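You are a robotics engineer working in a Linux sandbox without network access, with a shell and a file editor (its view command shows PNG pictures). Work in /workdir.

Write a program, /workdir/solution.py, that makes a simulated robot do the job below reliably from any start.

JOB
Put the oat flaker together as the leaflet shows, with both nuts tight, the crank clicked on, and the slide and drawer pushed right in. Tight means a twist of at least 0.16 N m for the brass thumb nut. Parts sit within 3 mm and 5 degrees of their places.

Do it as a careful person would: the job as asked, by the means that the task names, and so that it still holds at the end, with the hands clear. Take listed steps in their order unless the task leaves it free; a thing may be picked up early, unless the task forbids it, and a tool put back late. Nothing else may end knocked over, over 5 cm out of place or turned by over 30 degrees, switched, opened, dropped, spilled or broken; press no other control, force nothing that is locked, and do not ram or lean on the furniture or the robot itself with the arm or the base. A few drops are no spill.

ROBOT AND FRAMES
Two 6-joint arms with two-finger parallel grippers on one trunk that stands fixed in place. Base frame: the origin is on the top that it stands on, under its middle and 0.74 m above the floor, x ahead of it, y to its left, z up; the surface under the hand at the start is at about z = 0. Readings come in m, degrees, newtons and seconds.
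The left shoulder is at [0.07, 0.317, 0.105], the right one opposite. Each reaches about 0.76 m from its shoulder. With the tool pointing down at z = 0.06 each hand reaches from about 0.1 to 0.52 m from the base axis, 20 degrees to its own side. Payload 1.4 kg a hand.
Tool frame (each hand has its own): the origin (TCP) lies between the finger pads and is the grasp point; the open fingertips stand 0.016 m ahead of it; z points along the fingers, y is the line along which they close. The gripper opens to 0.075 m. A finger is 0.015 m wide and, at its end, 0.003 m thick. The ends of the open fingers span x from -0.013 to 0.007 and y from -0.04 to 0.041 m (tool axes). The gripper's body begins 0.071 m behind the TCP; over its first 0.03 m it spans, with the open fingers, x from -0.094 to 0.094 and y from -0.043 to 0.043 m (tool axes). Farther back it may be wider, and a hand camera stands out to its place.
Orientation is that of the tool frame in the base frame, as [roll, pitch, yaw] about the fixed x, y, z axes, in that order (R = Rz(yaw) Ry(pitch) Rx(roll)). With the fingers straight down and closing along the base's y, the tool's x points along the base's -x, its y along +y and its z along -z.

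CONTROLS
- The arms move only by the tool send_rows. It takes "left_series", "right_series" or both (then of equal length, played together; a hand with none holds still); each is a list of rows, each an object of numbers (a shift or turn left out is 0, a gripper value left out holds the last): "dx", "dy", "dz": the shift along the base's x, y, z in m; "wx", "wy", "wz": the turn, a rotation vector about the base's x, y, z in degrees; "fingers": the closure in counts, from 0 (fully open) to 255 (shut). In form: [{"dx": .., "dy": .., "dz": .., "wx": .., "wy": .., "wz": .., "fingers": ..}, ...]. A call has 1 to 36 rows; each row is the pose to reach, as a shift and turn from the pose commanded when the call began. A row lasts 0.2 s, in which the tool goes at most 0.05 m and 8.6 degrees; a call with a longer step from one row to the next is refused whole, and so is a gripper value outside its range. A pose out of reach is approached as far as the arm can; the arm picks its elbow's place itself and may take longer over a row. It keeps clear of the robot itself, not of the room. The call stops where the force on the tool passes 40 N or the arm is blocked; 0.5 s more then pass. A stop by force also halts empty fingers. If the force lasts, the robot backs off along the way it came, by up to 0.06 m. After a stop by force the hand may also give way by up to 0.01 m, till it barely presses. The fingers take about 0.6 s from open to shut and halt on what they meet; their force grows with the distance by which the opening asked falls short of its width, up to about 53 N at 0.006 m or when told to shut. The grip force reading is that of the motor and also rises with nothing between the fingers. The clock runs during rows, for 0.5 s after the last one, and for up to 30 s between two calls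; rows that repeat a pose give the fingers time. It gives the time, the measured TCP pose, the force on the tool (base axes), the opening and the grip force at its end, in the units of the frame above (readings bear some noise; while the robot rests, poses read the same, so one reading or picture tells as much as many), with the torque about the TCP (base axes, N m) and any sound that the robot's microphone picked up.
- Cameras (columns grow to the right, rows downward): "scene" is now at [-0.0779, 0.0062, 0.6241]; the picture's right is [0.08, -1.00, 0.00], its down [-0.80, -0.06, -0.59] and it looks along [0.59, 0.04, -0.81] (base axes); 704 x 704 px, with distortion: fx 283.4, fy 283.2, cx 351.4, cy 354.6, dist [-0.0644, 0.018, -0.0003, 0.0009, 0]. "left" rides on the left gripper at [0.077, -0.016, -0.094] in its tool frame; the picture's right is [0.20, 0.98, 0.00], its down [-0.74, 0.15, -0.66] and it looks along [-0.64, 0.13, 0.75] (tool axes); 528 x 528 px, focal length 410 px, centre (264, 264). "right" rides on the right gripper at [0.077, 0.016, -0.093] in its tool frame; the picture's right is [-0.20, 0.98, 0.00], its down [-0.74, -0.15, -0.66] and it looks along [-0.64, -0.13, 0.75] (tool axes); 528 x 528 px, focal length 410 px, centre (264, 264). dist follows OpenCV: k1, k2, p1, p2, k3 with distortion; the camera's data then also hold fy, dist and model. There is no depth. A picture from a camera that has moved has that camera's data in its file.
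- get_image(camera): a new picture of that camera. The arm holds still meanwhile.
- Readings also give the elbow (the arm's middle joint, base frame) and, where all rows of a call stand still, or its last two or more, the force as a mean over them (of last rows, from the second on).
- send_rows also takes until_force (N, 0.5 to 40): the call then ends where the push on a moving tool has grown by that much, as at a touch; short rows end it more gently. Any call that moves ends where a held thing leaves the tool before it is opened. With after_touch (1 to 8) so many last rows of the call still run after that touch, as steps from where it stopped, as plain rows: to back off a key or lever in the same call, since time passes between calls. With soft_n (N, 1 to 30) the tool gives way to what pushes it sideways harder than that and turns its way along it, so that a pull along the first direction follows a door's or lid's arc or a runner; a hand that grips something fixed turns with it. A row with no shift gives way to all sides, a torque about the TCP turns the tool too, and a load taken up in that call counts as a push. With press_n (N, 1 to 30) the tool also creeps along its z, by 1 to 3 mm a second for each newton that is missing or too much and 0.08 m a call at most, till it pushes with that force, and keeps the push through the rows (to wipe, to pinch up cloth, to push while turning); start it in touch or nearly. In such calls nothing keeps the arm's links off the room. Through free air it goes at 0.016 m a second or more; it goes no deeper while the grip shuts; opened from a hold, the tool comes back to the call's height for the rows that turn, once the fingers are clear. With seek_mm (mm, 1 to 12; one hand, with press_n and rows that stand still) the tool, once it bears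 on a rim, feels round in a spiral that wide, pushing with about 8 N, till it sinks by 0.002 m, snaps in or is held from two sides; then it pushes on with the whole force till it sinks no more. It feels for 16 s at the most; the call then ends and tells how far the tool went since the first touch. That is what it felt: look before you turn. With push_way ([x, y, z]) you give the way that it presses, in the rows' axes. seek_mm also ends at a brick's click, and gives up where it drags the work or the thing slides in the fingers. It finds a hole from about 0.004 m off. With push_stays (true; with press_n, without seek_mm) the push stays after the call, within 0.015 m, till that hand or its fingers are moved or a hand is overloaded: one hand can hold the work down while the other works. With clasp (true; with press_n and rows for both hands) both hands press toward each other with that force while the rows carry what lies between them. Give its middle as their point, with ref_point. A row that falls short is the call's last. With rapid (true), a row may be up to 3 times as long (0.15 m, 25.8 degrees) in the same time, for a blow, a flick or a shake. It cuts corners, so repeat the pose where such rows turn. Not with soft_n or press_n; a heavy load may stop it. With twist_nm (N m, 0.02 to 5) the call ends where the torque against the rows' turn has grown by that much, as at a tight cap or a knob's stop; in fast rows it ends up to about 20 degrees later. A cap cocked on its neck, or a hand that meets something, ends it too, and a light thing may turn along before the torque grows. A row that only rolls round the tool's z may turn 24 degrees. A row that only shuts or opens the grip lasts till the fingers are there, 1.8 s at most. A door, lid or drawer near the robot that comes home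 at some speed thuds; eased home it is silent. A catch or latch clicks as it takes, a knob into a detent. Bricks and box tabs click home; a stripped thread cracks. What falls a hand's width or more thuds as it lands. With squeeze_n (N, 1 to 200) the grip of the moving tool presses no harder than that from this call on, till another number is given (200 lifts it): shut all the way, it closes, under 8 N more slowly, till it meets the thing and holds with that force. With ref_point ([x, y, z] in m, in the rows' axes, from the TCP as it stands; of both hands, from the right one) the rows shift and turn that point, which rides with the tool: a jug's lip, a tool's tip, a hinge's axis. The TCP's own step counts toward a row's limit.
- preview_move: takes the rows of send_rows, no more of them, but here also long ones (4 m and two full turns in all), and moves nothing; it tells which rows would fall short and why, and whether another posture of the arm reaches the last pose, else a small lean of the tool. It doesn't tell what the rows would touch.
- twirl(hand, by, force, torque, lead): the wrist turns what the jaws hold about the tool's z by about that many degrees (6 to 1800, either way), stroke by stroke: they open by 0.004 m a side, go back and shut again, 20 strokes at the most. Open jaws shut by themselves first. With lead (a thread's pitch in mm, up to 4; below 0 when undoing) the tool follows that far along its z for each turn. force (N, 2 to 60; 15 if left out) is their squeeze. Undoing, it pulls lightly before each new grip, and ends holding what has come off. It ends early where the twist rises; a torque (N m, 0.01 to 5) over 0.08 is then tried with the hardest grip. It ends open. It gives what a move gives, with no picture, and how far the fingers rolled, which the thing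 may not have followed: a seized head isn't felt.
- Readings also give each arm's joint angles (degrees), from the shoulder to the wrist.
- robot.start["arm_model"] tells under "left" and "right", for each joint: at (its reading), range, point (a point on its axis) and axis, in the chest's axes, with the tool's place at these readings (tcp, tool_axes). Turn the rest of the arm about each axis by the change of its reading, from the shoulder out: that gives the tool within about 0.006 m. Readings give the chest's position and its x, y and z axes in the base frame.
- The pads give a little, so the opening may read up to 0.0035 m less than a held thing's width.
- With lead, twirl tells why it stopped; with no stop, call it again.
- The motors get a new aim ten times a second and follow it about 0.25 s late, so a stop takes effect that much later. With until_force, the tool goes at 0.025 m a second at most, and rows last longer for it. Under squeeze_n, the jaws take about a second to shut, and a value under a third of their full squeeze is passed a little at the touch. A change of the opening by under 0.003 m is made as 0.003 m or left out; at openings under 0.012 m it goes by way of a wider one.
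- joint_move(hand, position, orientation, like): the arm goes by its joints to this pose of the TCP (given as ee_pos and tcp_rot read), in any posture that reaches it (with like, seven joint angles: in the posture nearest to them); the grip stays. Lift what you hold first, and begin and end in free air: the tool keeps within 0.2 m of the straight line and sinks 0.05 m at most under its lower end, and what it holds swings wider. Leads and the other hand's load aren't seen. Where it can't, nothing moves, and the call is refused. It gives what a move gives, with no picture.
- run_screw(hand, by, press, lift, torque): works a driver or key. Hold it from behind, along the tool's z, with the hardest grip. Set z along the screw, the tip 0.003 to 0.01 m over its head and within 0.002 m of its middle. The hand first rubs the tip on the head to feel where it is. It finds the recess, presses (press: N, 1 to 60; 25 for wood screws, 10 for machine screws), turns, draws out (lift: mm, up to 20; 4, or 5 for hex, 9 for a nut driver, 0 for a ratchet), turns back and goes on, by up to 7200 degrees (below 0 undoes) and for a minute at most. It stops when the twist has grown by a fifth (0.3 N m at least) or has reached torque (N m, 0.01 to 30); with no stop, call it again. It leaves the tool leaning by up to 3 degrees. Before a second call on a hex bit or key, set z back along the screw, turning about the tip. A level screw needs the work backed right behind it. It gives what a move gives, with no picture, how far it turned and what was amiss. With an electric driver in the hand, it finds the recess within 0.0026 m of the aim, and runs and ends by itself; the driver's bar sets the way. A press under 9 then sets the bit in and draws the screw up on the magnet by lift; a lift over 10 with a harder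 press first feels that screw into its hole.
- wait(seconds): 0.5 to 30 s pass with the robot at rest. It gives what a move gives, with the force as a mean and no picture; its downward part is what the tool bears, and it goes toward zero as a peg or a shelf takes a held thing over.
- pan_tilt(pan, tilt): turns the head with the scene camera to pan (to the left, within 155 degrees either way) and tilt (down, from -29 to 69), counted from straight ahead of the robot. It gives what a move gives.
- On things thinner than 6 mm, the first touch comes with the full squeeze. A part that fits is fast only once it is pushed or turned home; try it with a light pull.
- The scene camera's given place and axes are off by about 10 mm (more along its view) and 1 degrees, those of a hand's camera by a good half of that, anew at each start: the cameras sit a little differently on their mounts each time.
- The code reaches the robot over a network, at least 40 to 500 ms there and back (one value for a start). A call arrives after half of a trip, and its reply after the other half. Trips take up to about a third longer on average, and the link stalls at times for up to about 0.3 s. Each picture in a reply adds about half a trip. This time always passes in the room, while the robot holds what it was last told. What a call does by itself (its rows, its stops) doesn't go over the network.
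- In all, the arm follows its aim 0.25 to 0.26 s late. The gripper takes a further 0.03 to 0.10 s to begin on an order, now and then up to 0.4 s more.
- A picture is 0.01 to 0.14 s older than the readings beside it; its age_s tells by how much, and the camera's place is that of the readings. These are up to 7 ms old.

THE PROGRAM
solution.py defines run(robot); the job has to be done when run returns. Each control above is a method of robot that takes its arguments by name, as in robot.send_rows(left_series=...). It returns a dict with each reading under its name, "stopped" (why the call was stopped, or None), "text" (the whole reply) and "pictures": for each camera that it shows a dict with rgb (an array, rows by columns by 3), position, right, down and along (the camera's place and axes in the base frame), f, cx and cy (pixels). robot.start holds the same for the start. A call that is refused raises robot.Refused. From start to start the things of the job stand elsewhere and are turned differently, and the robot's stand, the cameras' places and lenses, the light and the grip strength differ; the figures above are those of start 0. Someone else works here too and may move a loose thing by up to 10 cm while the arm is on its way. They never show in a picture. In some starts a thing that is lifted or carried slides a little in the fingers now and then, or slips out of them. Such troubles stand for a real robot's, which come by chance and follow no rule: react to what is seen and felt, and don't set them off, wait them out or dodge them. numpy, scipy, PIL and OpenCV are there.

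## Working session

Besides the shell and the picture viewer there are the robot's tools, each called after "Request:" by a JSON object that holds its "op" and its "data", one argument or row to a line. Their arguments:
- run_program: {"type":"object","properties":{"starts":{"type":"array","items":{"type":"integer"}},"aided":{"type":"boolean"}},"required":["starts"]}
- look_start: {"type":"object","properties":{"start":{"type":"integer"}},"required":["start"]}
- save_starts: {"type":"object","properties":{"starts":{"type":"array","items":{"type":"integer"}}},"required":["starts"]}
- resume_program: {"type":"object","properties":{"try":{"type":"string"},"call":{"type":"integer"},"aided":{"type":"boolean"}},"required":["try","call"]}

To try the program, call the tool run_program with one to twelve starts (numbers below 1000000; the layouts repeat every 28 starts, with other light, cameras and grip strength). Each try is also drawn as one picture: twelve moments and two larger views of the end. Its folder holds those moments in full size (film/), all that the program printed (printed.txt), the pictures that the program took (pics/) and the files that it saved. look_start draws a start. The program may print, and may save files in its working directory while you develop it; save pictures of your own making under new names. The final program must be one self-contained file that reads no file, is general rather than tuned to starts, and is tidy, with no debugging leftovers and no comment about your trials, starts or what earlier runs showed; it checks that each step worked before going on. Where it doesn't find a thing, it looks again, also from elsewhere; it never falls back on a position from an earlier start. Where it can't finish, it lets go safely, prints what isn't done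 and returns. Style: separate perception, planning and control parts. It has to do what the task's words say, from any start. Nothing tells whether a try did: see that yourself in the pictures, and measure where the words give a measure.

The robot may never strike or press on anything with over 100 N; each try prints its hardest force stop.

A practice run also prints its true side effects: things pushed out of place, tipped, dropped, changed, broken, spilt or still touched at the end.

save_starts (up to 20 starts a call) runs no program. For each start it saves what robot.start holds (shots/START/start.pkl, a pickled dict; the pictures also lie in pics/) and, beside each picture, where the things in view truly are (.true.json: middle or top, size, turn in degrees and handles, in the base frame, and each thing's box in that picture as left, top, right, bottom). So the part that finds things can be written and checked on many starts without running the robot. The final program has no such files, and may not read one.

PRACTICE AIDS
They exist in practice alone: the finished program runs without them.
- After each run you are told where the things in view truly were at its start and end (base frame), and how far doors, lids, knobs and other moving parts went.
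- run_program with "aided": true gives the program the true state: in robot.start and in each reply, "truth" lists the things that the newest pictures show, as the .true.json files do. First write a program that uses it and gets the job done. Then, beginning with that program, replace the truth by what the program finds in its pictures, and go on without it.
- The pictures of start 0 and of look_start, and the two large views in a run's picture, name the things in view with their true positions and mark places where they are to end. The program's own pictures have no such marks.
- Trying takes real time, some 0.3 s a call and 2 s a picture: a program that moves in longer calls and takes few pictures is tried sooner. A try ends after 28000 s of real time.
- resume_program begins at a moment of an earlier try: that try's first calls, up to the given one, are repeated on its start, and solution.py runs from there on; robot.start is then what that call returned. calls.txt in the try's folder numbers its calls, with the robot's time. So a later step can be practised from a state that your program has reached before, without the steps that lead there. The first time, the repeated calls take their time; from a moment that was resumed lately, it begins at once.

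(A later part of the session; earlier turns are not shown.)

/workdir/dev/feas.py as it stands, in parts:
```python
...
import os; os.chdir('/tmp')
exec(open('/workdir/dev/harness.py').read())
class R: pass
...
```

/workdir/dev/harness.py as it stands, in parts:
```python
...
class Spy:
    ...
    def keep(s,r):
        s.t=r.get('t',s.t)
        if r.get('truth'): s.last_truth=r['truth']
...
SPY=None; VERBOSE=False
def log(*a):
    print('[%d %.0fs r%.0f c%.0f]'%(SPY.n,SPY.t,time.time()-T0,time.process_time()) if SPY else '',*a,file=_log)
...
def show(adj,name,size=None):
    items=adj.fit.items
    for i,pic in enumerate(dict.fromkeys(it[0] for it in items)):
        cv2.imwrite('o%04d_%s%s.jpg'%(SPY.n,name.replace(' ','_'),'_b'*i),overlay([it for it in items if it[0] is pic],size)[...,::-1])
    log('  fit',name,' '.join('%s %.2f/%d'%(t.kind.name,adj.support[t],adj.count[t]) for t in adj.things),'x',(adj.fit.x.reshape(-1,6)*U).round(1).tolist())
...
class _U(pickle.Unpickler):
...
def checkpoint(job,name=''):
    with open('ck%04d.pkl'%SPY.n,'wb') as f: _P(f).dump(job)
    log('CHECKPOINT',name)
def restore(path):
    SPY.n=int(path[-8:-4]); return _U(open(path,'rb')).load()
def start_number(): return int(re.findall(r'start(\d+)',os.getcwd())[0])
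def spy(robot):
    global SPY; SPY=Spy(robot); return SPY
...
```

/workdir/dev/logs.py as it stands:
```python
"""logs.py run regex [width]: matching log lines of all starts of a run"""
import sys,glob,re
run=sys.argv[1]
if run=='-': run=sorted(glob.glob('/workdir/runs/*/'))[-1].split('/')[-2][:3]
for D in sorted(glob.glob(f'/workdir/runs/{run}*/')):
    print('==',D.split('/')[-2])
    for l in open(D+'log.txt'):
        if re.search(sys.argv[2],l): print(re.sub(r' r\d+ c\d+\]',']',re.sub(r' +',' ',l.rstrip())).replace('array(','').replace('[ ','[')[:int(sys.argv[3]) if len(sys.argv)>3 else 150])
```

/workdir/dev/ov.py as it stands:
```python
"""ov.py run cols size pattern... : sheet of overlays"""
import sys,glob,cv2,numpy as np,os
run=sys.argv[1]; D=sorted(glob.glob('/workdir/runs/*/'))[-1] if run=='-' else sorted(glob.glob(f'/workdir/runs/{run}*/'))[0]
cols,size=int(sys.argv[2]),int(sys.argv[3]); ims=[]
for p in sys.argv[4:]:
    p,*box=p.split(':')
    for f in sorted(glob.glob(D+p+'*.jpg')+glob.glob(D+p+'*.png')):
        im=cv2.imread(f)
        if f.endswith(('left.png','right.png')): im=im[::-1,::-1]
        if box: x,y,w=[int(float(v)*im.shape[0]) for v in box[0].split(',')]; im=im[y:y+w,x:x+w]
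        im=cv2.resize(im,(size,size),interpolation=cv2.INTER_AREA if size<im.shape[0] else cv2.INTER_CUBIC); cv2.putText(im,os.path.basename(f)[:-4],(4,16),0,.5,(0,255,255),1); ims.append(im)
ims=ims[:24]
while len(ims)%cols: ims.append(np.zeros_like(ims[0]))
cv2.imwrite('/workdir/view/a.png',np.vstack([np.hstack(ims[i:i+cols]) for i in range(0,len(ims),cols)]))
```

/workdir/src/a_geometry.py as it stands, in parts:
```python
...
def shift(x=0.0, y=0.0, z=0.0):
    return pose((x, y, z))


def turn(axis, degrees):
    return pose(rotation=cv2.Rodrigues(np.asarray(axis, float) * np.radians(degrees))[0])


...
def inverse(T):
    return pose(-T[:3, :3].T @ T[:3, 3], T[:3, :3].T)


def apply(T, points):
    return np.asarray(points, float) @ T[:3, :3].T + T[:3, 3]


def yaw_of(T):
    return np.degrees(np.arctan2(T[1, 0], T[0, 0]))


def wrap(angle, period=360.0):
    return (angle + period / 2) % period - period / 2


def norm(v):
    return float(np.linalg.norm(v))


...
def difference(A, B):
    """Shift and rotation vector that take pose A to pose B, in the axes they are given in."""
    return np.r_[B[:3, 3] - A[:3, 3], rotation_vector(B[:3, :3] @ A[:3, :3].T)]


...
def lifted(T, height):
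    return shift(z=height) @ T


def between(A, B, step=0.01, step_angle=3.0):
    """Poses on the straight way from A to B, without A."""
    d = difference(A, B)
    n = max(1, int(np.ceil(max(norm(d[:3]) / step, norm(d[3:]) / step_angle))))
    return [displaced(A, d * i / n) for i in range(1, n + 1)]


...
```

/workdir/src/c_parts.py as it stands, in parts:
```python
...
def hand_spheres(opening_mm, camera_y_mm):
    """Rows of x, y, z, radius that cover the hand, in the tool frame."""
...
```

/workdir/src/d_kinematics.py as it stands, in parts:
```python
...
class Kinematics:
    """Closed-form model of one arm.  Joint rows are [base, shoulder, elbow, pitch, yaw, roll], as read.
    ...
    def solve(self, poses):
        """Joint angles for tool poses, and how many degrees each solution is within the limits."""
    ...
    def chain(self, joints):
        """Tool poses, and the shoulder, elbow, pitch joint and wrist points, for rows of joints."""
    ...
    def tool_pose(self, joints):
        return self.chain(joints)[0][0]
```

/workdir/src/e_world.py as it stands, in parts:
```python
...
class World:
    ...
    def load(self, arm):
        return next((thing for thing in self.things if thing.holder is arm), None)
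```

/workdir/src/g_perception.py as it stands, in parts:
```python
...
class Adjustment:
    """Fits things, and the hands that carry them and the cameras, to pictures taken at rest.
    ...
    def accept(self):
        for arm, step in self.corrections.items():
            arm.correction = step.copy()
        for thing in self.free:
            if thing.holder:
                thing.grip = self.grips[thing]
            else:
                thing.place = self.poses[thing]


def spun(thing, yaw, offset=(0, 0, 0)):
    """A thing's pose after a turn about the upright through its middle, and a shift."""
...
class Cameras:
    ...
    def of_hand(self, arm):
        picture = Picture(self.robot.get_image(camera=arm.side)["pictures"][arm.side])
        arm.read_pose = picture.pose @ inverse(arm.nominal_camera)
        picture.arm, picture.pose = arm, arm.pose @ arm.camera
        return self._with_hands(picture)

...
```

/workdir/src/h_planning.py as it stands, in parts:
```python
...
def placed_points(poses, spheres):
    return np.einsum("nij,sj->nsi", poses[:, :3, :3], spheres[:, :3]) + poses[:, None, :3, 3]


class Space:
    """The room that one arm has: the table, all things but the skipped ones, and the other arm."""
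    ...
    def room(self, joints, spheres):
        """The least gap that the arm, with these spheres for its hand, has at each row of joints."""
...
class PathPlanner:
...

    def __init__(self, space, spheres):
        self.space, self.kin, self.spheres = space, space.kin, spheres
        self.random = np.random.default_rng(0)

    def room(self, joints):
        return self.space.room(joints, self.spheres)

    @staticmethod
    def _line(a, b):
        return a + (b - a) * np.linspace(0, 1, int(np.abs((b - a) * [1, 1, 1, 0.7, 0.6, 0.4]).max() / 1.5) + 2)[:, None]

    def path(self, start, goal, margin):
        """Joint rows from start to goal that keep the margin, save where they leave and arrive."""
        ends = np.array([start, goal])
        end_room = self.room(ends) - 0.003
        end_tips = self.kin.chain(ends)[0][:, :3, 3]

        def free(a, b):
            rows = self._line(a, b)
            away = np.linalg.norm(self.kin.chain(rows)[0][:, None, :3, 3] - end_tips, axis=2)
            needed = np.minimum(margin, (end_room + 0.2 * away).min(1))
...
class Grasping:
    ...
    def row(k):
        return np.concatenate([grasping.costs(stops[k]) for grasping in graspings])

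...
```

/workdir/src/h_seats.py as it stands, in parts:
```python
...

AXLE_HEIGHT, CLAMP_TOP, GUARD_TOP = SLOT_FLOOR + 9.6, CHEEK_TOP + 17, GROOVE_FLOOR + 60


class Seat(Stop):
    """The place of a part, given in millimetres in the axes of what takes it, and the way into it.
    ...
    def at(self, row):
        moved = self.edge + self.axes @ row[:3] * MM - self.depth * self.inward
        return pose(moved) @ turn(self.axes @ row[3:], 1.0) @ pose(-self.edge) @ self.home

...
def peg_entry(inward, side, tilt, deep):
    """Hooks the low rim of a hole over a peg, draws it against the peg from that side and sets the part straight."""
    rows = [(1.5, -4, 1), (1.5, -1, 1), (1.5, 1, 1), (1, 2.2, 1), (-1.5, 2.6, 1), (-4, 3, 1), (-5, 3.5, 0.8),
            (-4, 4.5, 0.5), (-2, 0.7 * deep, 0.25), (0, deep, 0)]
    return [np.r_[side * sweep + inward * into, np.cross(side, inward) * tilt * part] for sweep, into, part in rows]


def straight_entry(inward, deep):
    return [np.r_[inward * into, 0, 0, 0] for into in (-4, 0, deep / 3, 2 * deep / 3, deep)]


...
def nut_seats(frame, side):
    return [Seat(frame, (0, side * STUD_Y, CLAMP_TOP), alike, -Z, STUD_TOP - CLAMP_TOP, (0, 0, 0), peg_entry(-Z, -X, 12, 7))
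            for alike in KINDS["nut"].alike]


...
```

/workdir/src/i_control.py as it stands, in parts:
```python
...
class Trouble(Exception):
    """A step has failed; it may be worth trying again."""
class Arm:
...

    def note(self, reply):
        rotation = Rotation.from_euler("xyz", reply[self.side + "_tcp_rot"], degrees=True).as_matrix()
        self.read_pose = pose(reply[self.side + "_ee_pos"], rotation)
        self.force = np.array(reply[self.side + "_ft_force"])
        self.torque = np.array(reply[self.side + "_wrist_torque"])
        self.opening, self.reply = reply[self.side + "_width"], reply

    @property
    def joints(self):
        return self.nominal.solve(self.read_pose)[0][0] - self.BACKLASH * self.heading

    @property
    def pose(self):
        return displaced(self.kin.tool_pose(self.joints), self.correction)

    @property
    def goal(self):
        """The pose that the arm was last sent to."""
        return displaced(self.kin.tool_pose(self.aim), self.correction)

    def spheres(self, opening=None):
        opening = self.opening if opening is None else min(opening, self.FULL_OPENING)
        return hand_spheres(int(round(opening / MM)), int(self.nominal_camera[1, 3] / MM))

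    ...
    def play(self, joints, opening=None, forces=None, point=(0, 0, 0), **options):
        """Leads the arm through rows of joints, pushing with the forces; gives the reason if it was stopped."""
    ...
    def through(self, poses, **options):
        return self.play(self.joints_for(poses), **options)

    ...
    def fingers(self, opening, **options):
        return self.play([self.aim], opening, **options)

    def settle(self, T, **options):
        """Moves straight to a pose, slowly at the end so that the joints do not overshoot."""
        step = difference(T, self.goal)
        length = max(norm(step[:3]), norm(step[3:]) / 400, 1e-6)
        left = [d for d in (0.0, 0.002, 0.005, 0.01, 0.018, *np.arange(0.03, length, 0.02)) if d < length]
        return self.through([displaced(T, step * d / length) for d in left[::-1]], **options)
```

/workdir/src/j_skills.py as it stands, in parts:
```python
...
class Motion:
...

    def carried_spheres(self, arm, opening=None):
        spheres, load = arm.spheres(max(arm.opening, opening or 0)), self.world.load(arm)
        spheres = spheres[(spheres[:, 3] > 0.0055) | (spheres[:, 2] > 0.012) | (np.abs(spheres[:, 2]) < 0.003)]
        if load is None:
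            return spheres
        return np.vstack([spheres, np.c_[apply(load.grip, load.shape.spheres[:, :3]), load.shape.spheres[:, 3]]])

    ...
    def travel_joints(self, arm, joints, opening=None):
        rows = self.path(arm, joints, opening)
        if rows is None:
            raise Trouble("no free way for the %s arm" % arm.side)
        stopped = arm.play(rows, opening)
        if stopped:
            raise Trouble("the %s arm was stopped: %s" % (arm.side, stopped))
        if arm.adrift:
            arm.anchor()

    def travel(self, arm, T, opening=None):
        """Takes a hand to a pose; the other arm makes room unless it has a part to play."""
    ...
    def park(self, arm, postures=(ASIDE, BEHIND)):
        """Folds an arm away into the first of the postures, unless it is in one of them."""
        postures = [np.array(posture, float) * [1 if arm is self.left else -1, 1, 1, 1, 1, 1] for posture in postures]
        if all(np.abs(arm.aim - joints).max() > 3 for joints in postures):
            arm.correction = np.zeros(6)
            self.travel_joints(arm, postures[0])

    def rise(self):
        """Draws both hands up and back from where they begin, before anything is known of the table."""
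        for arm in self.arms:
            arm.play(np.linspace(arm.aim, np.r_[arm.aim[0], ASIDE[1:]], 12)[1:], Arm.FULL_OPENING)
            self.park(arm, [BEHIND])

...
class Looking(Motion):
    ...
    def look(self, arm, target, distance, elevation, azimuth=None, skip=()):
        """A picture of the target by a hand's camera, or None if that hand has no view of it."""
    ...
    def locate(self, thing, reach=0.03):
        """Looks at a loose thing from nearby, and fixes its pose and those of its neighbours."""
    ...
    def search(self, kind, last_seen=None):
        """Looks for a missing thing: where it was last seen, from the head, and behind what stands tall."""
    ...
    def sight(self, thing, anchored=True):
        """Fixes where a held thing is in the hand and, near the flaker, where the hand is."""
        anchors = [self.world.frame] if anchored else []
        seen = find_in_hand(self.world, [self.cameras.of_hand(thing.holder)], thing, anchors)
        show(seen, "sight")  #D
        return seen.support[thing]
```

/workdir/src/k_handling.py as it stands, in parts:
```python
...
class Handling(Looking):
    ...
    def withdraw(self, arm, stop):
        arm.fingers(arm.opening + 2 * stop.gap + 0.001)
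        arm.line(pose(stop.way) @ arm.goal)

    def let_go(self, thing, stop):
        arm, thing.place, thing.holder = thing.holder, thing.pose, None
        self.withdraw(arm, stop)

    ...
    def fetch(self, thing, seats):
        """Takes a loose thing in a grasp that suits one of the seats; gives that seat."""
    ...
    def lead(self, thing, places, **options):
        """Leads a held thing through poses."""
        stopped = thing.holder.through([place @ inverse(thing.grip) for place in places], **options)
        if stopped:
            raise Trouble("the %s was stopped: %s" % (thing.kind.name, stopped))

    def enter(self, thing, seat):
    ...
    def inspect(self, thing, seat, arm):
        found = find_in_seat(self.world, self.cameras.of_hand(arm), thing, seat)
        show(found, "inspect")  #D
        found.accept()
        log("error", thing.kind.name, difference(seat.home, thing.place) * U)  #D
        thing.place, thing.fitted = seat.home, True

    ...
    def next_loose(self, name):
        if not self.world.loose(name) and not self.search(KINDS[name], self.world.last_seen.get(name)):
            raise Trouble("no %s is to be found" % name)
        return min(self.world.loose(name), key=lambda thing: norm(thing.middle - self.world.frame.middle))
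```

View /workdir/view/a.png

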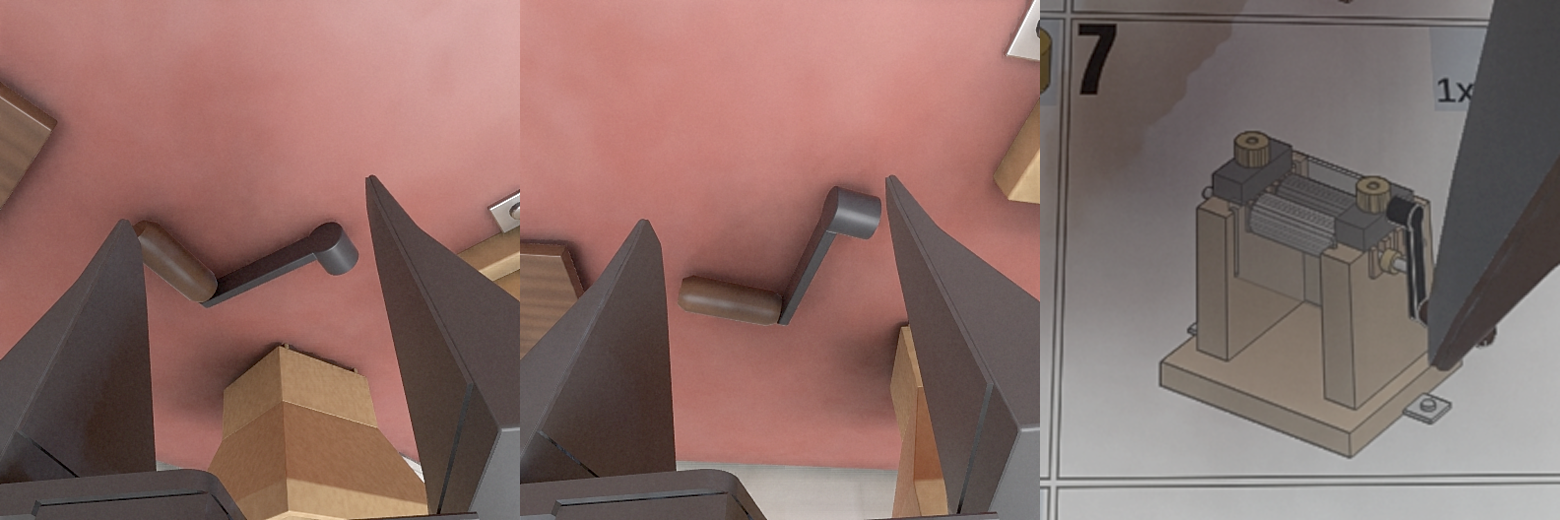

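```bash
cd /workdir && python - <<'E'
p='src/h_seats.py'; s=open(p).read()
s=s.replace("""    return [Seat(frame, (0, side * STUD_Y, CLAMP_TOP), alike, -Z, STUD_TOP - CLAMP_TOP, (0, 0, 0), peg_entry(-Z, -X, 12, 7))
            for alike in KINDS["nut"].alike]
""","""    return [Seat(frame, (0, side * STUD_Y, CLAMP_TOP), alike, -Z, STUD_TOP - CLAMP_TOP, (0, 0, 0), straight_entry(-Z, 7),
                 out=THREAD_LENGTH, gap=4) for alike in KINDS["nut"].alike]
""")
s=s.replace("""AXLE_HEIGHT, CLAMP_TOP, GUARD_TOP = SLOT_FLOOR + 9.6, CHEEK_TOP + 17, GROOVE_FLOOR + 60
""","""AXLE_HEIGHT, CLAMP_TOP, GUARD_TOP = SLOT_FLOOR + 9.6, CHEEK_TOP + 17, GROOVE_FLOOR + 60
THREAD_LENGTH, THREAD_PITCH = 6.5, 1.0
""")
open(p,'w').write(s)
p='src/h_planning.py'; s=open(p).read()
s+='''

def turning_strokes(world, nut, step=8):
    """The arm, and its tool poses in the nut's frame, for the longest clockwise stroke round a nut."""
    best = (-np.inf, None, None)
    for arm in world.arms:
        space = Space(world, arm, [nut], alone=True)
        outward = np.degrees(np.arctan2(*(nut.middle - arm.kin.mount[:3, 3])[1::-1])) - yaw_of(nut.place)
        for lean in (10, 15, 20, 25, 30, 35):
            grasp = shift(z=0.008) @ turn(Y, -lean) @ FINGERS_DOWN @ shift(z=-FINGERTIP)
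            tools = np.array([turn(Z, outward - angle) @ grasp for angle in np.arange(-7, 8) * step])
            joints, slack = arm.kin.solve(nut.place @ tools)
            able = (slack > 4) & (space.room(joints, arm.spheres(0.034)) > 0.002)
            runs, count = ndimage.label(able)
            if count:
                tools = tools[runs == np.argmax(np.bincount(runs[able]))]
                best = max(best, (len(tools) * step - lean, arm, tools), key=lambda row: row[0])
    return best[1:]
'''
open(p,'w').write(s)
E
cat > src/l_fastening.py <<'E'
# =====================================================================================
# Control: screwing and pushing home
# =====================================================================================


class Fastening(Handling):
    """What makes a part fast once it has been put in."""

    TIGHT = 0.33

    def start_thread(self, nut, seat):
        """Sets a held nut on its stud.  The thread has caught when a light pull leaves the nut there."""
        arm, random = nut.holder, np.random.default_rng(0)
        for attempt in range(10):
            aside = pose(np.cross(Z, random.normal(0, min(attempt, 5) * 0.0002, 3)))
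            self.travel(arm, seat.route[0] @ inverse(nut.grip))
            self.sight(nut)
            places = [aside @ seat.at(row) for row in seat.entry]
            arm.settle(places[0] @ inverse(nut.grip))
            self.sight(nut)
            log("hover", difference(places[0], nut.pose) * U)  #D
            self.lead(nut, places[1:] + places[-1:] + places[-2::-1])
            log("pulled", attempt, difference(seat.place, nut.pose) * U, arm.force)  #D
            if seat.out(nut.pose) < seat.depth:
                return self.lead(nut, [seat.place])
        raise Trouble("the nut does not catch on its thread")

    def screw_down(self, nut, seat):
        """Turns a nut down stroke by stroke, with a grip that slips before it could harm the thread."""
        arm, tools = turning_strokes(self.world, nut)
        if tools is None or len(tools) < 5:
            raise Trouble("no hand can turn the nut")
        log("strokes", arm.side, len(tools), tools[0][2, 2])  #D
        advance = THREAD_PITCH * MM * abs(wrap(yaw_of(tools[-1]) - yaw_of(tools[0]))) / 360
        self.travel(arm, lifted(nut.place @ tools[len(tools) // 2], 0.02), 0.034)
        show(Adjustment(self.world, [self.cameras.of_hand(arm)], {}, [self.world.frame]).accept(), "nut")
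        poses = list(nut.place @ tools)
        back = poses[len(poses) // 2:0:-1]
        for _ in range(int(1.5 * THREAD_LENGTH * MM / advance)):
            rows = [lifted(T, 0.004) for T in back] + [lifted(poses[0], 0.001), poses[0], poses[0]]
            self.must(arm.through(rows, opening=0.033, squeeze_n=200))
            self.must(arm.through(poses[:2], opening=0, squeeze_n=27))
            log("stroke", "%.2f" % arm.twist, arm.opening * 1e3, difference(poses[1], arm.pose) * U)  #D
            if not 0.02 < arm.opening < 0.026:
                raise Trouble("the fingers missed the nut")
            if arm.twist > 0.13 and self.tighten(arm, poses[1:]):
                nut.place = seat.home
                return self.withdraw(arm, seat)
            self.must(arm.through(poses[2:]))
            nut.place = lifted(nut.place, -min(advance, seat.out(nut.place)))
            poses = list(nut.place @ tools)
            back = poses[:0:-1]
        self.withdraw(arm, seat)
        raise Trouble("the nut does not get tight")

    def tighten(self, arm, poses):
        """Turns on in small steps with a hard grip; tells whether the nut took the full twist."""
        arm.fingers(0, squeeze_n=200)
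        for T in [T for a, b in zip(poses[:4], poses[1:]) for T in between(a, b, 1, 2.1)]:
            self.must(arm.through([T]))
            log("tighten", "%.2f" % arm.twist, arm.torque[2])  #D
            if arm.twist > self.TIGHT:
                self.must(arm.through([arm.pose]))
                return True
        return False
E
python - <<'E'
p='/workdir/src/i_control.py'; s=open(p).read()
s=s.replace('''    def spheres(self''','''    @property
    def twist(self):
        """The torque that holds back the tool's roll, from how far that joint trails its command."""
        return self.STIFFNESS[5] * np.radians(self.aim[5] - self.joints[5]) * self.heading[5]

    def spheres(self''')
open(p,'w').write(s)
p='/workdir/src/j_skills.py'; s=open(p).read()
s=s.replace('''    def carried_spheres(''','''    @staticmethod
    def must(stopped):
        if stopped:
            raise Trouble("an arm was stopped: " + stopped)

    def carried_spheres(''')
s=s.replace('''        stopped = arm.play(rows, opening)
        if stopped:
            raise Trouble("the %s arm was stopped: %s" % (arm.side, stopped))
''','''        self.must(arm.play(rows, opening))
''')
open(p,'w').write(s)
p='/workdir/src/k_handling.py'; s=open(p).read()
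s=s.replace('''        stopped = thing.holder.through([place @ inverse(thing.grip) for place in places], **options)
        if stopped:
            raise Trouble("the %s was stopped: %s" % (thing.kind.name, stopped))
''','''        self.must(thing.holder.through([place @ inverse(thing.grip) for place in places], **options))
''')
open(p,'w').write(s)
p='/workdir/src/g_perception.py'; s=open(p).read()
s=s.replace('''                thing.place = self.poses[thing]

''','''                thing.place = self.poses[thing]
        return self

''',1)
open(p,'w').write(s)
p='/workdir/dev/harness.py'; s=open(p).read()
s=s.replace("def restore(path):\n    SPY.n=int(path[-8:-4]); return _U(open(path,'rb')).load()","def restore(path,cls=None):\n    SPY.n=int(path[-8:-4]); job=_U(open(path,'rb')).load()\n    if cls: job.__class__=cls\n    return job\ndef keep(pic,name):\n    if pic is not None: cv2.imwrite('o%04d_%s.jpg'%(SPY.n,name),(255*(pic.rgb[::-1,::-1,::-1]/255)**.7).astype(np.uint8),[1,97])")
open(p,'w').write(s)
E
cat > dev/exp1.py <<'E'
exec(open('/workdir/dev/harness.py').read())
def run(robot):
    robot=spy(robot); s=restore('/workdir/runs/018_start16/ck0268.pkl',Fastening); w=s.world; F=w.frame.place
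    try:
        for side in BOTH:
            th=s.next_loose('nut'); seat=s.fetch(th,nut_seats(F,side)); a=th.holder
            s.start_thread(th,seat); s.let_go(th,seat); th.place=seat.place; th.fitted=True; checkpoint(s,'nut on')
            s.screw_down(th,seat); s.inspect(th,seat,a); checkpoint(s,'nut')
        c=s.next_loose('crank'); s.locate(c)
        keep(s.look(s.left,c.place[:3,3],0.13,20,-80,[c]),'bore')
        keep(s.look(s.right,apply(F,[-.0155,-.092,.1175]),0.12,20,80,w.things),'axle')
    except Exception: log(traceback.format_exc())
E
```

```text
(no output)
```

Request:
{"op": "resume_program", "data": {
  "try": "018_start16",
  "call": 268
}}

```text
start 16: the program ran to its end; ended at 773 s after 93 calls; force stops 0; side effects: none; picture: runs/023_start16/film.png
truly, at the start (base frame, m): bronze bush middle [0.162, 0.149, 0.011], turned 32.0 degrees; bronze bush middle [0.254, 0.206, 0.011], turned -108.0 degrees; bronze bush middle [0.468, 0.038, 0.011], turned 79.0 degrees; bronze bush middle [0.457, 0.405, 0.011], turned -159.0 degrees; long roller middle [0.434, 0.17, 0.024], turned -169.0 degrees; short roller middle [0.494, 0.188, 0.024], turned 11.0 degrees; clear guard middle [0.354, 0.324, 0.035], turned -90.0 degrees; bearing clamp middle [0.259, 0.35, 0.012], turned 135.0 degrees; clear guard middle [0.402, 0.324, 0.035], turned -90.0 degrees; oat hopper middle [0.461, -0.175, 0.056], turned -173.0 degrees; feed slide middle [0.321, -0.31, 0.009], turned 51.0 degrees; hopper lid middle [0.563, -0.343, 0.02], turned -79.0 degrees; flake drawer middle [0.283, -0.439, 0.029], turned -98.0 degrees; brass thumb nut middle [0.191, -0.179, 0.008], turned 128.0 degrees; brass thumb nut middle [0.164, -0.232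, 0.008], turned -99.0 degrees; flaker crank middle [0.307, -0.202, 0.01], turned 3.0 degrees
truly, at the end (base frame, m): bronze bush middle [0.365, -0.051, 0.119], turned -90.0 degrees; bronze bush middle [0.365, 0.051, 0.119], turned -90.0 degrees; bronze bush middle [0.334, -0.051, 0.119], turned -90.0 degrees; bronze bush middle [0.335, 0.051, 0.119], turned 90.0 degrees; long roller middle [0.335, -0.005, 0.118], turned 180.0 degrees; short roller middle [0.365, 0.0, 0.118], turned 0.0 degrees; clear guard middle [0.388, 0.0, 0.108], turned 90.0 degrees; bearing clamp middle [0.349, 0.051, 0.136], turned 90.0 degrees; clear guard middle [0.312, 0.0, 0.108], turned 90.0 degrees; bearing clamp middle [0.349, -0.051, 0.136], turned -91.0 degrees; oat hopper middle [0.461, -0.175, 0.056], turned -173.0 degrees; feed slide middle [0.321, -0.31, 0.009], turned 51.0 degrees; hopper lid middle [0.563, -0.343, 0.02], turned -79.0 degrees; flake drawer middle [0.283, -0.439, 0.029], turned -98.0 degrees; brass thumb nut middle [0.35, 0.051, 0.156], turned 149.0 degrees; brass thumb nut middle [0.164, -0.232, 0.008], turned -99.0 degrees
```

```bash
cd /workdir && python dev/logs.py - '^(?!.*(stroke |fit ))' 200; python dev/logs.py - 'stroke ' 200 | awk '{printf "%s ",$4}'; python dev/ov.py - 2 700 '*bore:0.25,0.15,0.5' '*axle:0.25,0.15,0.5'
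```

```text
== 023_start16
[271 521s] moves nut [181.52 -176.57 8. ] [('left', 34, [0.3 , -0.17, -0.94]), [339. , 55.42]))]
[276 536s] closed 22.700000000000003 23.8 [0.24 1.21 1.85 -0.01 0.23 -0.21] [-0.9 0.8 1.3]
[277 537s] lifted [-0.09 0.31 1.21 -0.57 -0.09 -0.02] [-0.01 0.34 0.21 0.27 0.02 -0. ] [0.7 -1.1 -2.4]
[282 543s] hover [-0.78 2.37 -3.44 0.67 0.69 0.05]
[283 546s] pulled 0 [0.19 0.23 1.6 0.39 0.68 0.2 ] [-1.2 1.9 -5.1]
[286 550s] CHECKPOINT nut on
[286 550s] strokes left 15 -0.9659258262890683
[352 754s] tighten 0.32 0.27
[353 756s] tighten 0.39 0.37
[357 759s] error nut [-0.29 -0.47 2.17 -0.23 1.58 0.06]
[357 759s] CHECKPOINT nut
[360 767s] moves nut [152.93 -230.7 8. ] [('right', 43, [0.24, 0.24, -0.94]), [340.07, -47.17]))]
[361 773s] call send_rows {} stopped: None | right hand out of reach, approached as far as the arm can: row 21 (row 21: the arm would meet the robot's body; short by 0.004 m and 5.0 degrees)
[361 773s] Traceback (most recent call last):
 File "<string>", line 6, in run
 File "/workdir/src/k_handling.py", line 56, in fetch
 self.pick(thing, moves[0])
 ~~~~~~~~~^^^^^^^^^^^^^^^^^
 File "/workdir/src/k_handling.py", line 12, in pick
 self.travel(arm, pose(move.source.way) @ thing.pose @ grasp, width + 2 * move.source.gap)
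 ~~~~~~~~~~~^^^^^^^^^^^^^^^^^^^^^^^^^^^^^^^^^^^^^^^^^^^^^^^^^^^^^^^^^^^^^^^^^^^^^^^^^^^^^^
 File "/workdir/src/j_skills.py", line 53, in travel
 self.travel_joints(arm, arm.joints_for([T])[0], opening)
 ~~~~~~~~~~~~~~~~~~^^^^^^^^^^^^^^^^^^^^^^^^^^^^^^^^^^^^^^
 File "/workdir/src/j_skills.py", line 42, in travel_joints
 self.must(arm.play(rows, opening))
 ~~~~~~~~~^^^^^^^^^^^^^^^^^^^^^^^^^
 File "/workdir/src/j_skills.py", line 21, in must
 raise Trouble("an arm was stopped: " + stopped)
<run_path>.Trouble: an arm was stopped: row 21 (row 21: the arm would meet the robot's body; short by 0.004 m and 5.0 degrees)

 -0.00 0.04 0.03 0.05 0.03 0.03 0.02 0.05 0.03 -0.00 0.01 0.04 -0.00 0.05 0.06 -0.02 -0.05 0.02 0.03 0.02 0.21 Traceback (most recent call last):
  File "/workdir/dev/ov.py", line 14, in <module>
    cv2.imwrite('/workdir/view/a.png',np.vstack([np.hstack(ims[i:i+cols]) for i in range(0,len(ims),cols)]))
                                      ~~~~~~~~~^^^^^^^^^^^^^^^^^^^^^^^^^^^^^^^^^^^^^^^^^^^^^^^^^^^^^^^^^^^^
    return _nx.concatenate(arrs, 0, dtype=dtype, casting=casting)
           ~~~~~~~~~~~~~~~^^^^^^^^^^^^^^^^^^^^^^^^^^^^^^^^^^^^^^^
ValueError: need at least one array to concatenate
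```

```bash
cd /workdir && cat > dev/exp1.py <<'E'
exec(open('/workdir/dev/harness.py').read())
def run(robot):
    raw=robot; robot=spy(robot); s=Fastening(robot); w=s.world
    try:
        s.rise(); s.margin=.03
        a=s.right; s.park(s.left,[ASIDE]); rng=np.random.default_rng(start_number()); data=[]
        s.travel_joints(a,np.array([30,10,75,70,90,0.]))
        base=a.nominal.mount[:3,3]; ob=s.left.nominal.mount[:3,3]
        n=0
        while n<420:
            if n==280: s.park(s.left,[BEHIND])
            if n<200:
                az=rng.uniform(-70,110); r=rng.uniform(.06,.2); p=base+[r*np.cos(np.radians(az)),r*np.sin(np.radians(az)),rng.uniform(.015,.12)]
            elif n%3==0: p=np.array([rng.uniform(0,.16),rng.uniform(-.12,.12),rng.uniform(.015,.2)])
            else: p=ob+[rng.uniform(0,.2),rng.uniform(-.22,-.02),rng.uniform(.015,.15)]
            T=pose(p)@turn(Z,rng.uniform(-180,180))@turn(Y,-rng.uniform(-40,50))@turn(X,rng.uniform(-25,25))@FINGERS_DOWN
            q,sl=a.nominal.solve(T)
            if sl[0]<3: continue
            Q=a.aim+(q[0]-a.aim)*(1-(1-np.linspace(0,1,37)[1:])**1.5)[:,None]
            rows=[dict(zip(("dx","dy","dz","wx","wy","wz"),map(float,difference(a.command,P)))) for P in a.nominal.chain(Q)[0]]
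            try: r=raw.preview_move(right_series=rows)
            except raw.Refused as e: log('refused',e); n+=1; continue
            if n<3: log(r)
            data.append((Q,s.left.joints,r['text'])); n+=1
        pickle.dump((data,robot.start['arm_model']),open('prev.pkl','wb'))
    except Exception: log(traceback.format_exc())
E
```

```text
(no output)
```

Request:
{"op": "run_program", "data": {
  "starts": [16]
}}

```text
start 16: the program ran to its end; ended at 157 s after 429 calls; force stops 0; side effects: none; picture: runs/024_start16/film.png
truly, at the start (base frame, m): bronze bush middle [0.162, 0.149, 0.011], turned 32.0 degrees; bronze bush middle [0.254, 0.206, 0.011], turned -108.0 degrees; bronze bush middle [0.468, 0.038, 0.011], turned 79.0 degrees; bronze bush middle [0.457, 0.405, 0.011], turned -159.0 degrees; long roller middle [0.434, 0.17, 0.024], turned -169.0 degrees; short roller middle [0.494, 0.188, 0.024], turned 11.0 degrees; clear guard middle [0.354, 0.324, 0.035], turned -90.0 degrees; bearing clamp middle [0.259, 0.35, 0.012], turned 135.0 degrees; clear guard middle [0.402, 0.324, 0.035], turned -90.0 degrees; oat hopper middle [0.461, -0.175, 0.056], turned -173.0 degrees; feed slide middle [0.321, -0.31, 0.009], turned 51.0 degrees; hopper lid middle [0.563, -0.343, 0.02], turned -79.0 degrees; flake drawer middle [0.283, -0.439, 0.029], turned -98.0 degrees; brass thumb nut middle [0.191, -0.179, 0.008], turned 128.0 degrees; brass thumb nut middle [0.164, -0.232, 0.008], turned -99.0 degrees; flaker crank middle [0.307, -0.202, 0.01], turned 3.0 degrees
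truly, at the end (base frame, m): bronze bush middle [0.162, 0.149, 0.011], turned 32.0 degrees; bronze bush middle [0.254, 0.206, 0.011], turned -108.0 degrees; bronze bush middle [0.468, 0.038, 0.011], turned 79.0 degrees; bronze bush middle [0.457, 0.405, 0.011], turned -159.0 degrees; long roller middle [0.434, 0.17, 0.024], turned -169.0 degrees; short roller middle [0.494, 0.188, 0.024], turned 11.0 degrees; clear guard middle [0.354, 0.324, 0.035], turned -90.0 degrees; bearing clamp middle [0.259, 0.35, 0.012], turned 135.0 degrees; clear guard middle [0.402, 0.324, 0.035], turned -90.0 degrees; bearing clamp middle [0.247, 0.439, 0.012], turned -9.0 degrees; oat hopper middle [0.461, -0.175, 0.056], turned -173.0 degrees; feed slide middle [0.321, -0.31, 0.009], turned 51.0 degrees; hopper lid middle [0.563, -0.343, 0.02], turned -79.0 degrees; flake drawer middle [0.283, -0.439, 0.029], turned -98.0 degrees; brass thumb nut middle [0.191, -0.179, 0.008], turned 128.0 degrees; brass thumb nut middle [0.164, -0.232, 0.008], turned -99.0 degrees
```

```bash
cd /workdir && python dev/logs.py - '.' 900 | head -8
```

```text
== 024_start16
[8 26s] {'stopped': None, 'text': 'every row is in reach', 'every row is in reach': '', 'pictures': {}}
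[8 26s] {'stopped': None, 'text': "right hand would fall short: row 27, 28, 29, 30, 31, 32, 33, 34, 35, 36 (row 27: the arm would meet the robot's body; short by 0.009 m and 2.0 degrees; no clear posture reaches the last pose from here; it does with the tool turned by [14.0, 24.0, -12.0] degrees about the base axes)", 'right hand would fall short': "row 27, 28, 29, 30, 31, 32, 33, 34, 35, 36 (row 27: the arm would meet the robot's body; short by 0.009 m and 2.0 degrees; no clear posture reaches the last pose from here; it does with the tool turned by [14.0, 24.0, -12.0] degrees about the base axes)", 'pictures': {}}
[8 26s] {'stopped': None, 'text': "right hand would fall short: row 30, 31, 32, 33, 34, 35, 36 (row 30: the arm would meet the robot's body; short by 0.008 m and 1.0 degrees; no clear posture reaches the last pose from here; it does with the tool turned by [15.0, 26.0, 2.0] degrees about the base axes)", 'right hand would fall short': "row 30, 31, 32, 33, 34, 35, 36 (row 30: the arm would meet the robot's body; short by 0.008 m and 1.0 degrees; no clear posture reaches the last pose from here; it does with the tool turned by [15.0, 26.0, 2.0] degrees about the base axes)", 'pictures': {}}
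```

```bash
cd /workdir && cat > dev/selfc.py <<'E'
import os; os.chdir('/tmp')
exec(open('/workdir/dev/harness.py').read())
data,model=pickle.load(open('/workdir/runs/024_start16/prev.pkl','rb')); K=Kinematics(model['right']); KL=Kinematics(model['left'])
B=[];OK=[]
for Q,ql,text in data:
    m=re.search(r'\(row (\d+): ([^;]*);( short by ([\d.]+) m)?',text)
    if not m: OK.append((Q[-1],ql)); continue
    k=int(m[1])-1
    if k>0: B.append((m[2],Q[k-1],Q[k],ql,float(m[4] or 0)))
if __name__=='__main__':
  print(collections.Counter(b[0] for b in B),len(OK),K.mount[:3,3])
  sp=hand_spheres(75,16)
  for why in set(b[0] for b in B):
    rows=[]
    for w,q0,q1,ql,sh in B:
        if w!=why: continue
        T,L=K.chain((q0+q1)/2); P=placed_points(T,sp)[0]
        base=(KL if 'other' in why else K).mount[:3,3]
        d=np.linalg.norm(P-np.c_[np.tile(base[:2],(len(P),1)),np.clip(P[:,2],0,.105)],axis=1)-sp[:,3]; i=d.argmin()
        dt=(np.hypot(P[:,0]+.04,P[:,1])-sp[:,3]).min()
        rows.append((d[i]*1e3,*(sp[i,:3]*1e3),P[i,2]*1e3,dt*1e3,q1[1],q1[2],ql[0]))
    rows=np.array(rows); rows=rows[rows[:,0].argsort()]
    print(why); print(rows[::max(1,len(rows)//22)].round(0))
E
python dev/selfc.py
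```

```text
Counter({"the arm would meet the robot's body": 139, 'the arm would meet the other arm': 19, 'joint 6 at its end (1 is at the shoulder)': 1}) 261 [ 0.06 -0.3   0.  ]
joint 6 at its end (1 is at the shoulder)
[[ 89. -45. -50. -60. 133. 382. -50. 145.  80.]]
the arm would meet the other arm
[[  27.  -84.  -50.  -60.  120.  199.   52.   50.  135.]
 [  38.   87.   16. -105.  118.  261.   52.   54.   80.]
 [  45.  -84.  -50.  -60.   79.  161.   56.   47.  135.]
 [  50.   -8.   42.  -12.  111.  153.   36.   72.   80.]
 [  53.  -35.   49.  -48.  105.  182.   53.   50.   80.]
 [  65.    4.   40.   -4.  120.  171.   48.   44.   80.]
 [  68.  -84.  -50.  -60.  158.  192.   42.   60.   80.]
 [  83.   -6.   50.  -60.   89.  186.   51.   54.   80.]
 [  83.  -84.  -50.  -60.  143.  186.   41.   64.   80.]
 [  84.  -32.   44.  -22.  127.  218.   40.   59.   80.]
 [  86.  -84.  -50.  -60.  123.  173.   47.   53.   80.]
 [ 105.  -84.   50.  -60.  146.   95.   38.   68.   80.]
 [ 108.  -84.  -50.  -60.  162.  138.   26.   84.   80.]
 [ 112.  -84.  -50.  -60.  153.  102.   26.   84.   80.]
 [ 126.  -80.    0.  -82.  144.  178.   43.   61.   80.]
 [ 126.  -50.   49.  -48.  173.   69.   38.   55.   80.]
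 [ 131.  -32.   44.  -22.  163.  149.   25.   76.   80.]
 [ 142.   -4.   39.   14.  137.   89.   22.   75.   80.]
 [ 162.  -10.  -40.    7.  144.  124.   24.   72.   80.]]
the arm would meet the robot's body
[[  41.   87.   16. -105.  151.  155.  -61.  141.   80.]
 [  50.   87.   16. -105.  155.  100.  -33.  142.   80.]
 [  56.    6.   39.   14.   44.  221.    2.  135.   80.]
 [  58.   87.   16. -105.  132.  268.  -29.  141.   80.]
 [  59.  -84.   50.  -60.   71.  225.  -33.  155.   80.]
 [  61.  -45.   50.  -60.  124.  239.  -37.  144.   80.]
 [  63.   -5.   49.  -48.  130.  143.  -22.  138.   80.]
 [  65.    6.  -39.   14.   68.  340.  -25.  137.   80.]
 [  67.    5.  -40.    2.   94.  147.  -30.  134.   80.]
 [  67.   87.   16. -105.  177.  345.  -24.  134.   80.]
 [  69.   -2.   46.  -34.  111.   99.  -21.  137.   80.]
 [  71.   87.   16. -105.  179.  266.  -15.  134.   80.]
 [  75.   87.   16. -105.  169.  293.    3.  134.   80.]
 [  91.    6.  -39.   14.   60.  142.  -18.  134.   80.]
 [ 110.    6.   39.   14.   40.   98.    5.  127.   80.]
 [ 145.   87.   16. -105.  186.   11.  -19.  120.   80.]
 [ 162.   87.   16. -105.  200.   44.    4.  111.   80.]
 [ 194.   87.   16. -105.   58.   74.   -3.  136.   80.]
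 [ 222.   87.   16. -105.  150.   28.    3.  112.  135.]
 [ 250.   -6.  -50.  -60.  111.   60.    5.  116.   80.]
 [ 285.   87.   16. -105.  181.   56.   16.  102.   80.]
 [ 332.   -6.  -50.  -60.  177.   25.   20.   84.   80.]
 [ 406.   87.   16. -105.   42.  148.   33.   96.  135.]
 [ 432.   87.   16. -105.  104.  215.   38.   70.  135.]]
```

```bash
cd /workdir && cat > /tmp/t.py <<'E'
exec(open('/workdir/dev/selfc.py').read().split("if __name__")[0])
def seg(P,a,b):
    t=np.clip(((P-a)@(b-a))/((b-a)@(b-a)),0,1); return np.linalg.norm(P-a-t[...,None]*(b-a),axis=-1)
Bb=[b for b in B if 'body' in b[0]]
Q0=np.array([b[1] for b in Bb]); Q1=np.array([b[2] for b in Bb]); QOK=np.array([o[0] for o in OK])
Tb=K.chain((Q0+Q1)/2)[0]; To=K.chain(QOK)[0]
own=np.linalg.norm(Tb[:,:2,3]-K.mount[:2,3],axis=1)<.24
own&=Tb[:,1,3]<-.16
print(own.sum())
def f(x,T,n):
    c=x[5:].reshape(n,4); P=placed_points(T,c)
    a=K.mount[:3,3]+[x[0],x[1],x[2]]; b=a+[0,0,x[3]]
    return (seg(P,a,b)-c[:,3]).min(1)
rng=np.random.default_rng(0)
for n in (1,2,3,4):
    best=None
    for it in range(25):
        x0=np.r_[0,0,0,.1,0,np.c_[rng.normal([-.02,0,-.07],[.04,.01,.06],(n,3)),np.full(n,.11)].ravel()]
        r=least_squares(lambda x:np.r_[f(x,Tb[own],n),np.minimum(f(x,To,n),0),0.01*(x-x0)]*1e3,x0,loss='soft_l1',f_scale=2)
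        if best is None or r.cost<best.cost: best=r
    e=f(best.x,Tb[own],n)*1e3
    print(n,round(best.cost),(best.x*1e3).round(0),np.percentile(e,[0,10,50,90,100]).round(1),(f(best.x,To,n)*1e3).min().round(1))
E
python /tmp/t.py
```

```text
79
1 1974 [  4.   1. -11.  89.  -0.  -7.   2. -68. 137.] [-30.3 -12.4   3.1  26.6  47.9] -31.1
2 916 [ -1.   1. -10.  90.  -0. -35.   0. -54. 140.  97.  23. -65.  73.] [-13.   -7.2   0.6  13.8  45.2] -13.5
3 787 [ -2.   2. -14.  86.   0.  37.  20. -26.  89. -39.  -3. -52. 142. 106.  21. -78.  75.] [-19.9  -5.3   0.2  12.   27.7] -30.9
4 762 [ -3.   2.  -9.  91.   0. -38. -25. -54. 126. -25.  13. -71. 133.  98.  26. -70.  72.  38.   3.  23.  73.] [-15.1  -7.3   0.5  11.1  44.9] -33.7
```

```bash
cd /workdir && cat > /tmp/t.py <<'E'
exec(open('/workdir/dev/selfc.py').read().split("if __name__")[0])
def seg(P,a,b):
    t=np.clip(((P-a)@(b-a))/((b-a)@(b-a)),0,1); return np.linalg.norm(P-a-t[...,None]*(b-a),axis=-1)
B=[b for b in B if 'meet' in b[0]]
Qb=np.array([(b[1]+b[2])/2 for b in B]); Qo=np.array([o[0] for o in OK]); Lb=np.array([b[3] for b in B]); Lo=np.array([o[1] for o in OK])
def feats(x,Q,QL):
    T,L=K.chain(Q); c=x[:12].reshape(3,4); P=placed_points(T,c); out=[]
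    for k in (K,KL): out.append(seg(P,k.mount[:3,3],k.mount[:3,3]+[0,0,x[12]])-c[:,3])
    LL=KL.chain(QL)[1]; 
    a,b=LL[:,0,None],LL[:,1,None]; t=np.clip(((P-a)*(b-a)).sum(2)/.264**2,0,1); out.append(np.linalg.norm(P-a-t[...,None]*(b-a),axis=2)-c[:,3]-x[13])
    out.append(seg(P,np.array([x[14],0,0]),np.array([x[14],0,.7]))-c[:,3]-x[15])
    out.append(seg(P,np.array([0,0,0]),np.array([0,0,x[17]]))-c[:,3]-x[16])
    return np.array(out).min(2).T
x0=np.r_[-.035,0,-.054,.14,.097,.023,-.065,.073,-.04,0,-.15,.1,.08,0,-.06,0,0,.03]
rng=np.random.default_rng(0); best=None
for it in range(12):
    xs=x0+rng.normal(0,.012,len(x0))*(it>0)
    r=least_squares(lambda x:np.r_[feats(x,Qb,Lb).min(1),np.minimum(feats(x,Qo,Lo).min(1),0),0.05*(x-x0)]*1e3,xs,loss='soft_l1',f_scale=5)
    if best is None or r.cost<best.cost: best=r
x=best.x; print(best.cost,(x*1e3).round(0)); F=feats(x,Qb,Lb)*1e3
for k in range(5):
    m=F.argmin(1)==k
    if m.any(): print(k,m.sum(),np.percentile(F[m].min(1),[0,10,50,90,100]).round(0))
print(np.sort(feats(x,Qo,Lo).min(1)*1e3)[:12].round(0))
for i in np.flatnonzero(F.min(1)>22): print(B[i][0][-9:],F[i].round(0),Qb[i].round(0),(K.tool_pose(Qb[i])[:3,3]*1e3).round(0),Lb[i,0].round())
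E
python /tmp/t.py
```

```text
4842.106326118179 [ -20.    2.  -50.  127.   94.   21.  -74.   73.  -65.    3. -117.  134.   88.  -15.  -95.   -5.  -24.   72.]
0 81 [-18.  -9.   1.  14.  32.]
1 16 [-28. -22. -11.  13.  30.]
2 15 [-35. -26.   1.  19.  26.]
3 14 [-23. -17.   1.  11.  13.]
4 32 [-23. -16.   0.  16.  21.]
[-27. -22. -22. -17. -14. -10.  -8.  -6.  -6.  -5.  -3.  -3.]
ot's body [ 32. 602. 556. 366. 349.] [-48. -18. 130.  81. 108. 101.] [ 148. -412.   80.] 80.0
ot's body [ 24. 535. 474. 295. 299.] [-38. -56. 140.  72.  83. 106.] [ 212. -340.  130.] 80.0
ot's body [ 25. 283. 257. 135.  90.] [ 64.  -4. 128.  75.  88.  -3.] [ 107. -193.   67.] 80.0
ot's body [ 24. 581. 532. 357. 340.] [-83. -13. 134.  70.  75.  22.] [ 133. -407.   69.] 80.0
other arm [290.  67.  26.  64.  56.] [ 87.  26.  84.  58.  88. -64.] [114. 116.  75.] 80.0
ot's body [340.  30.  54.  97.  69.] [77. 31. 87. 36. 84. 48.] [118. 173.  40.] 80.0
other arm [306.  53.  24.  91.  88.] [ 84.  26.  84.  50.  94. -94.] [163. 163.  97.] 80.0
```

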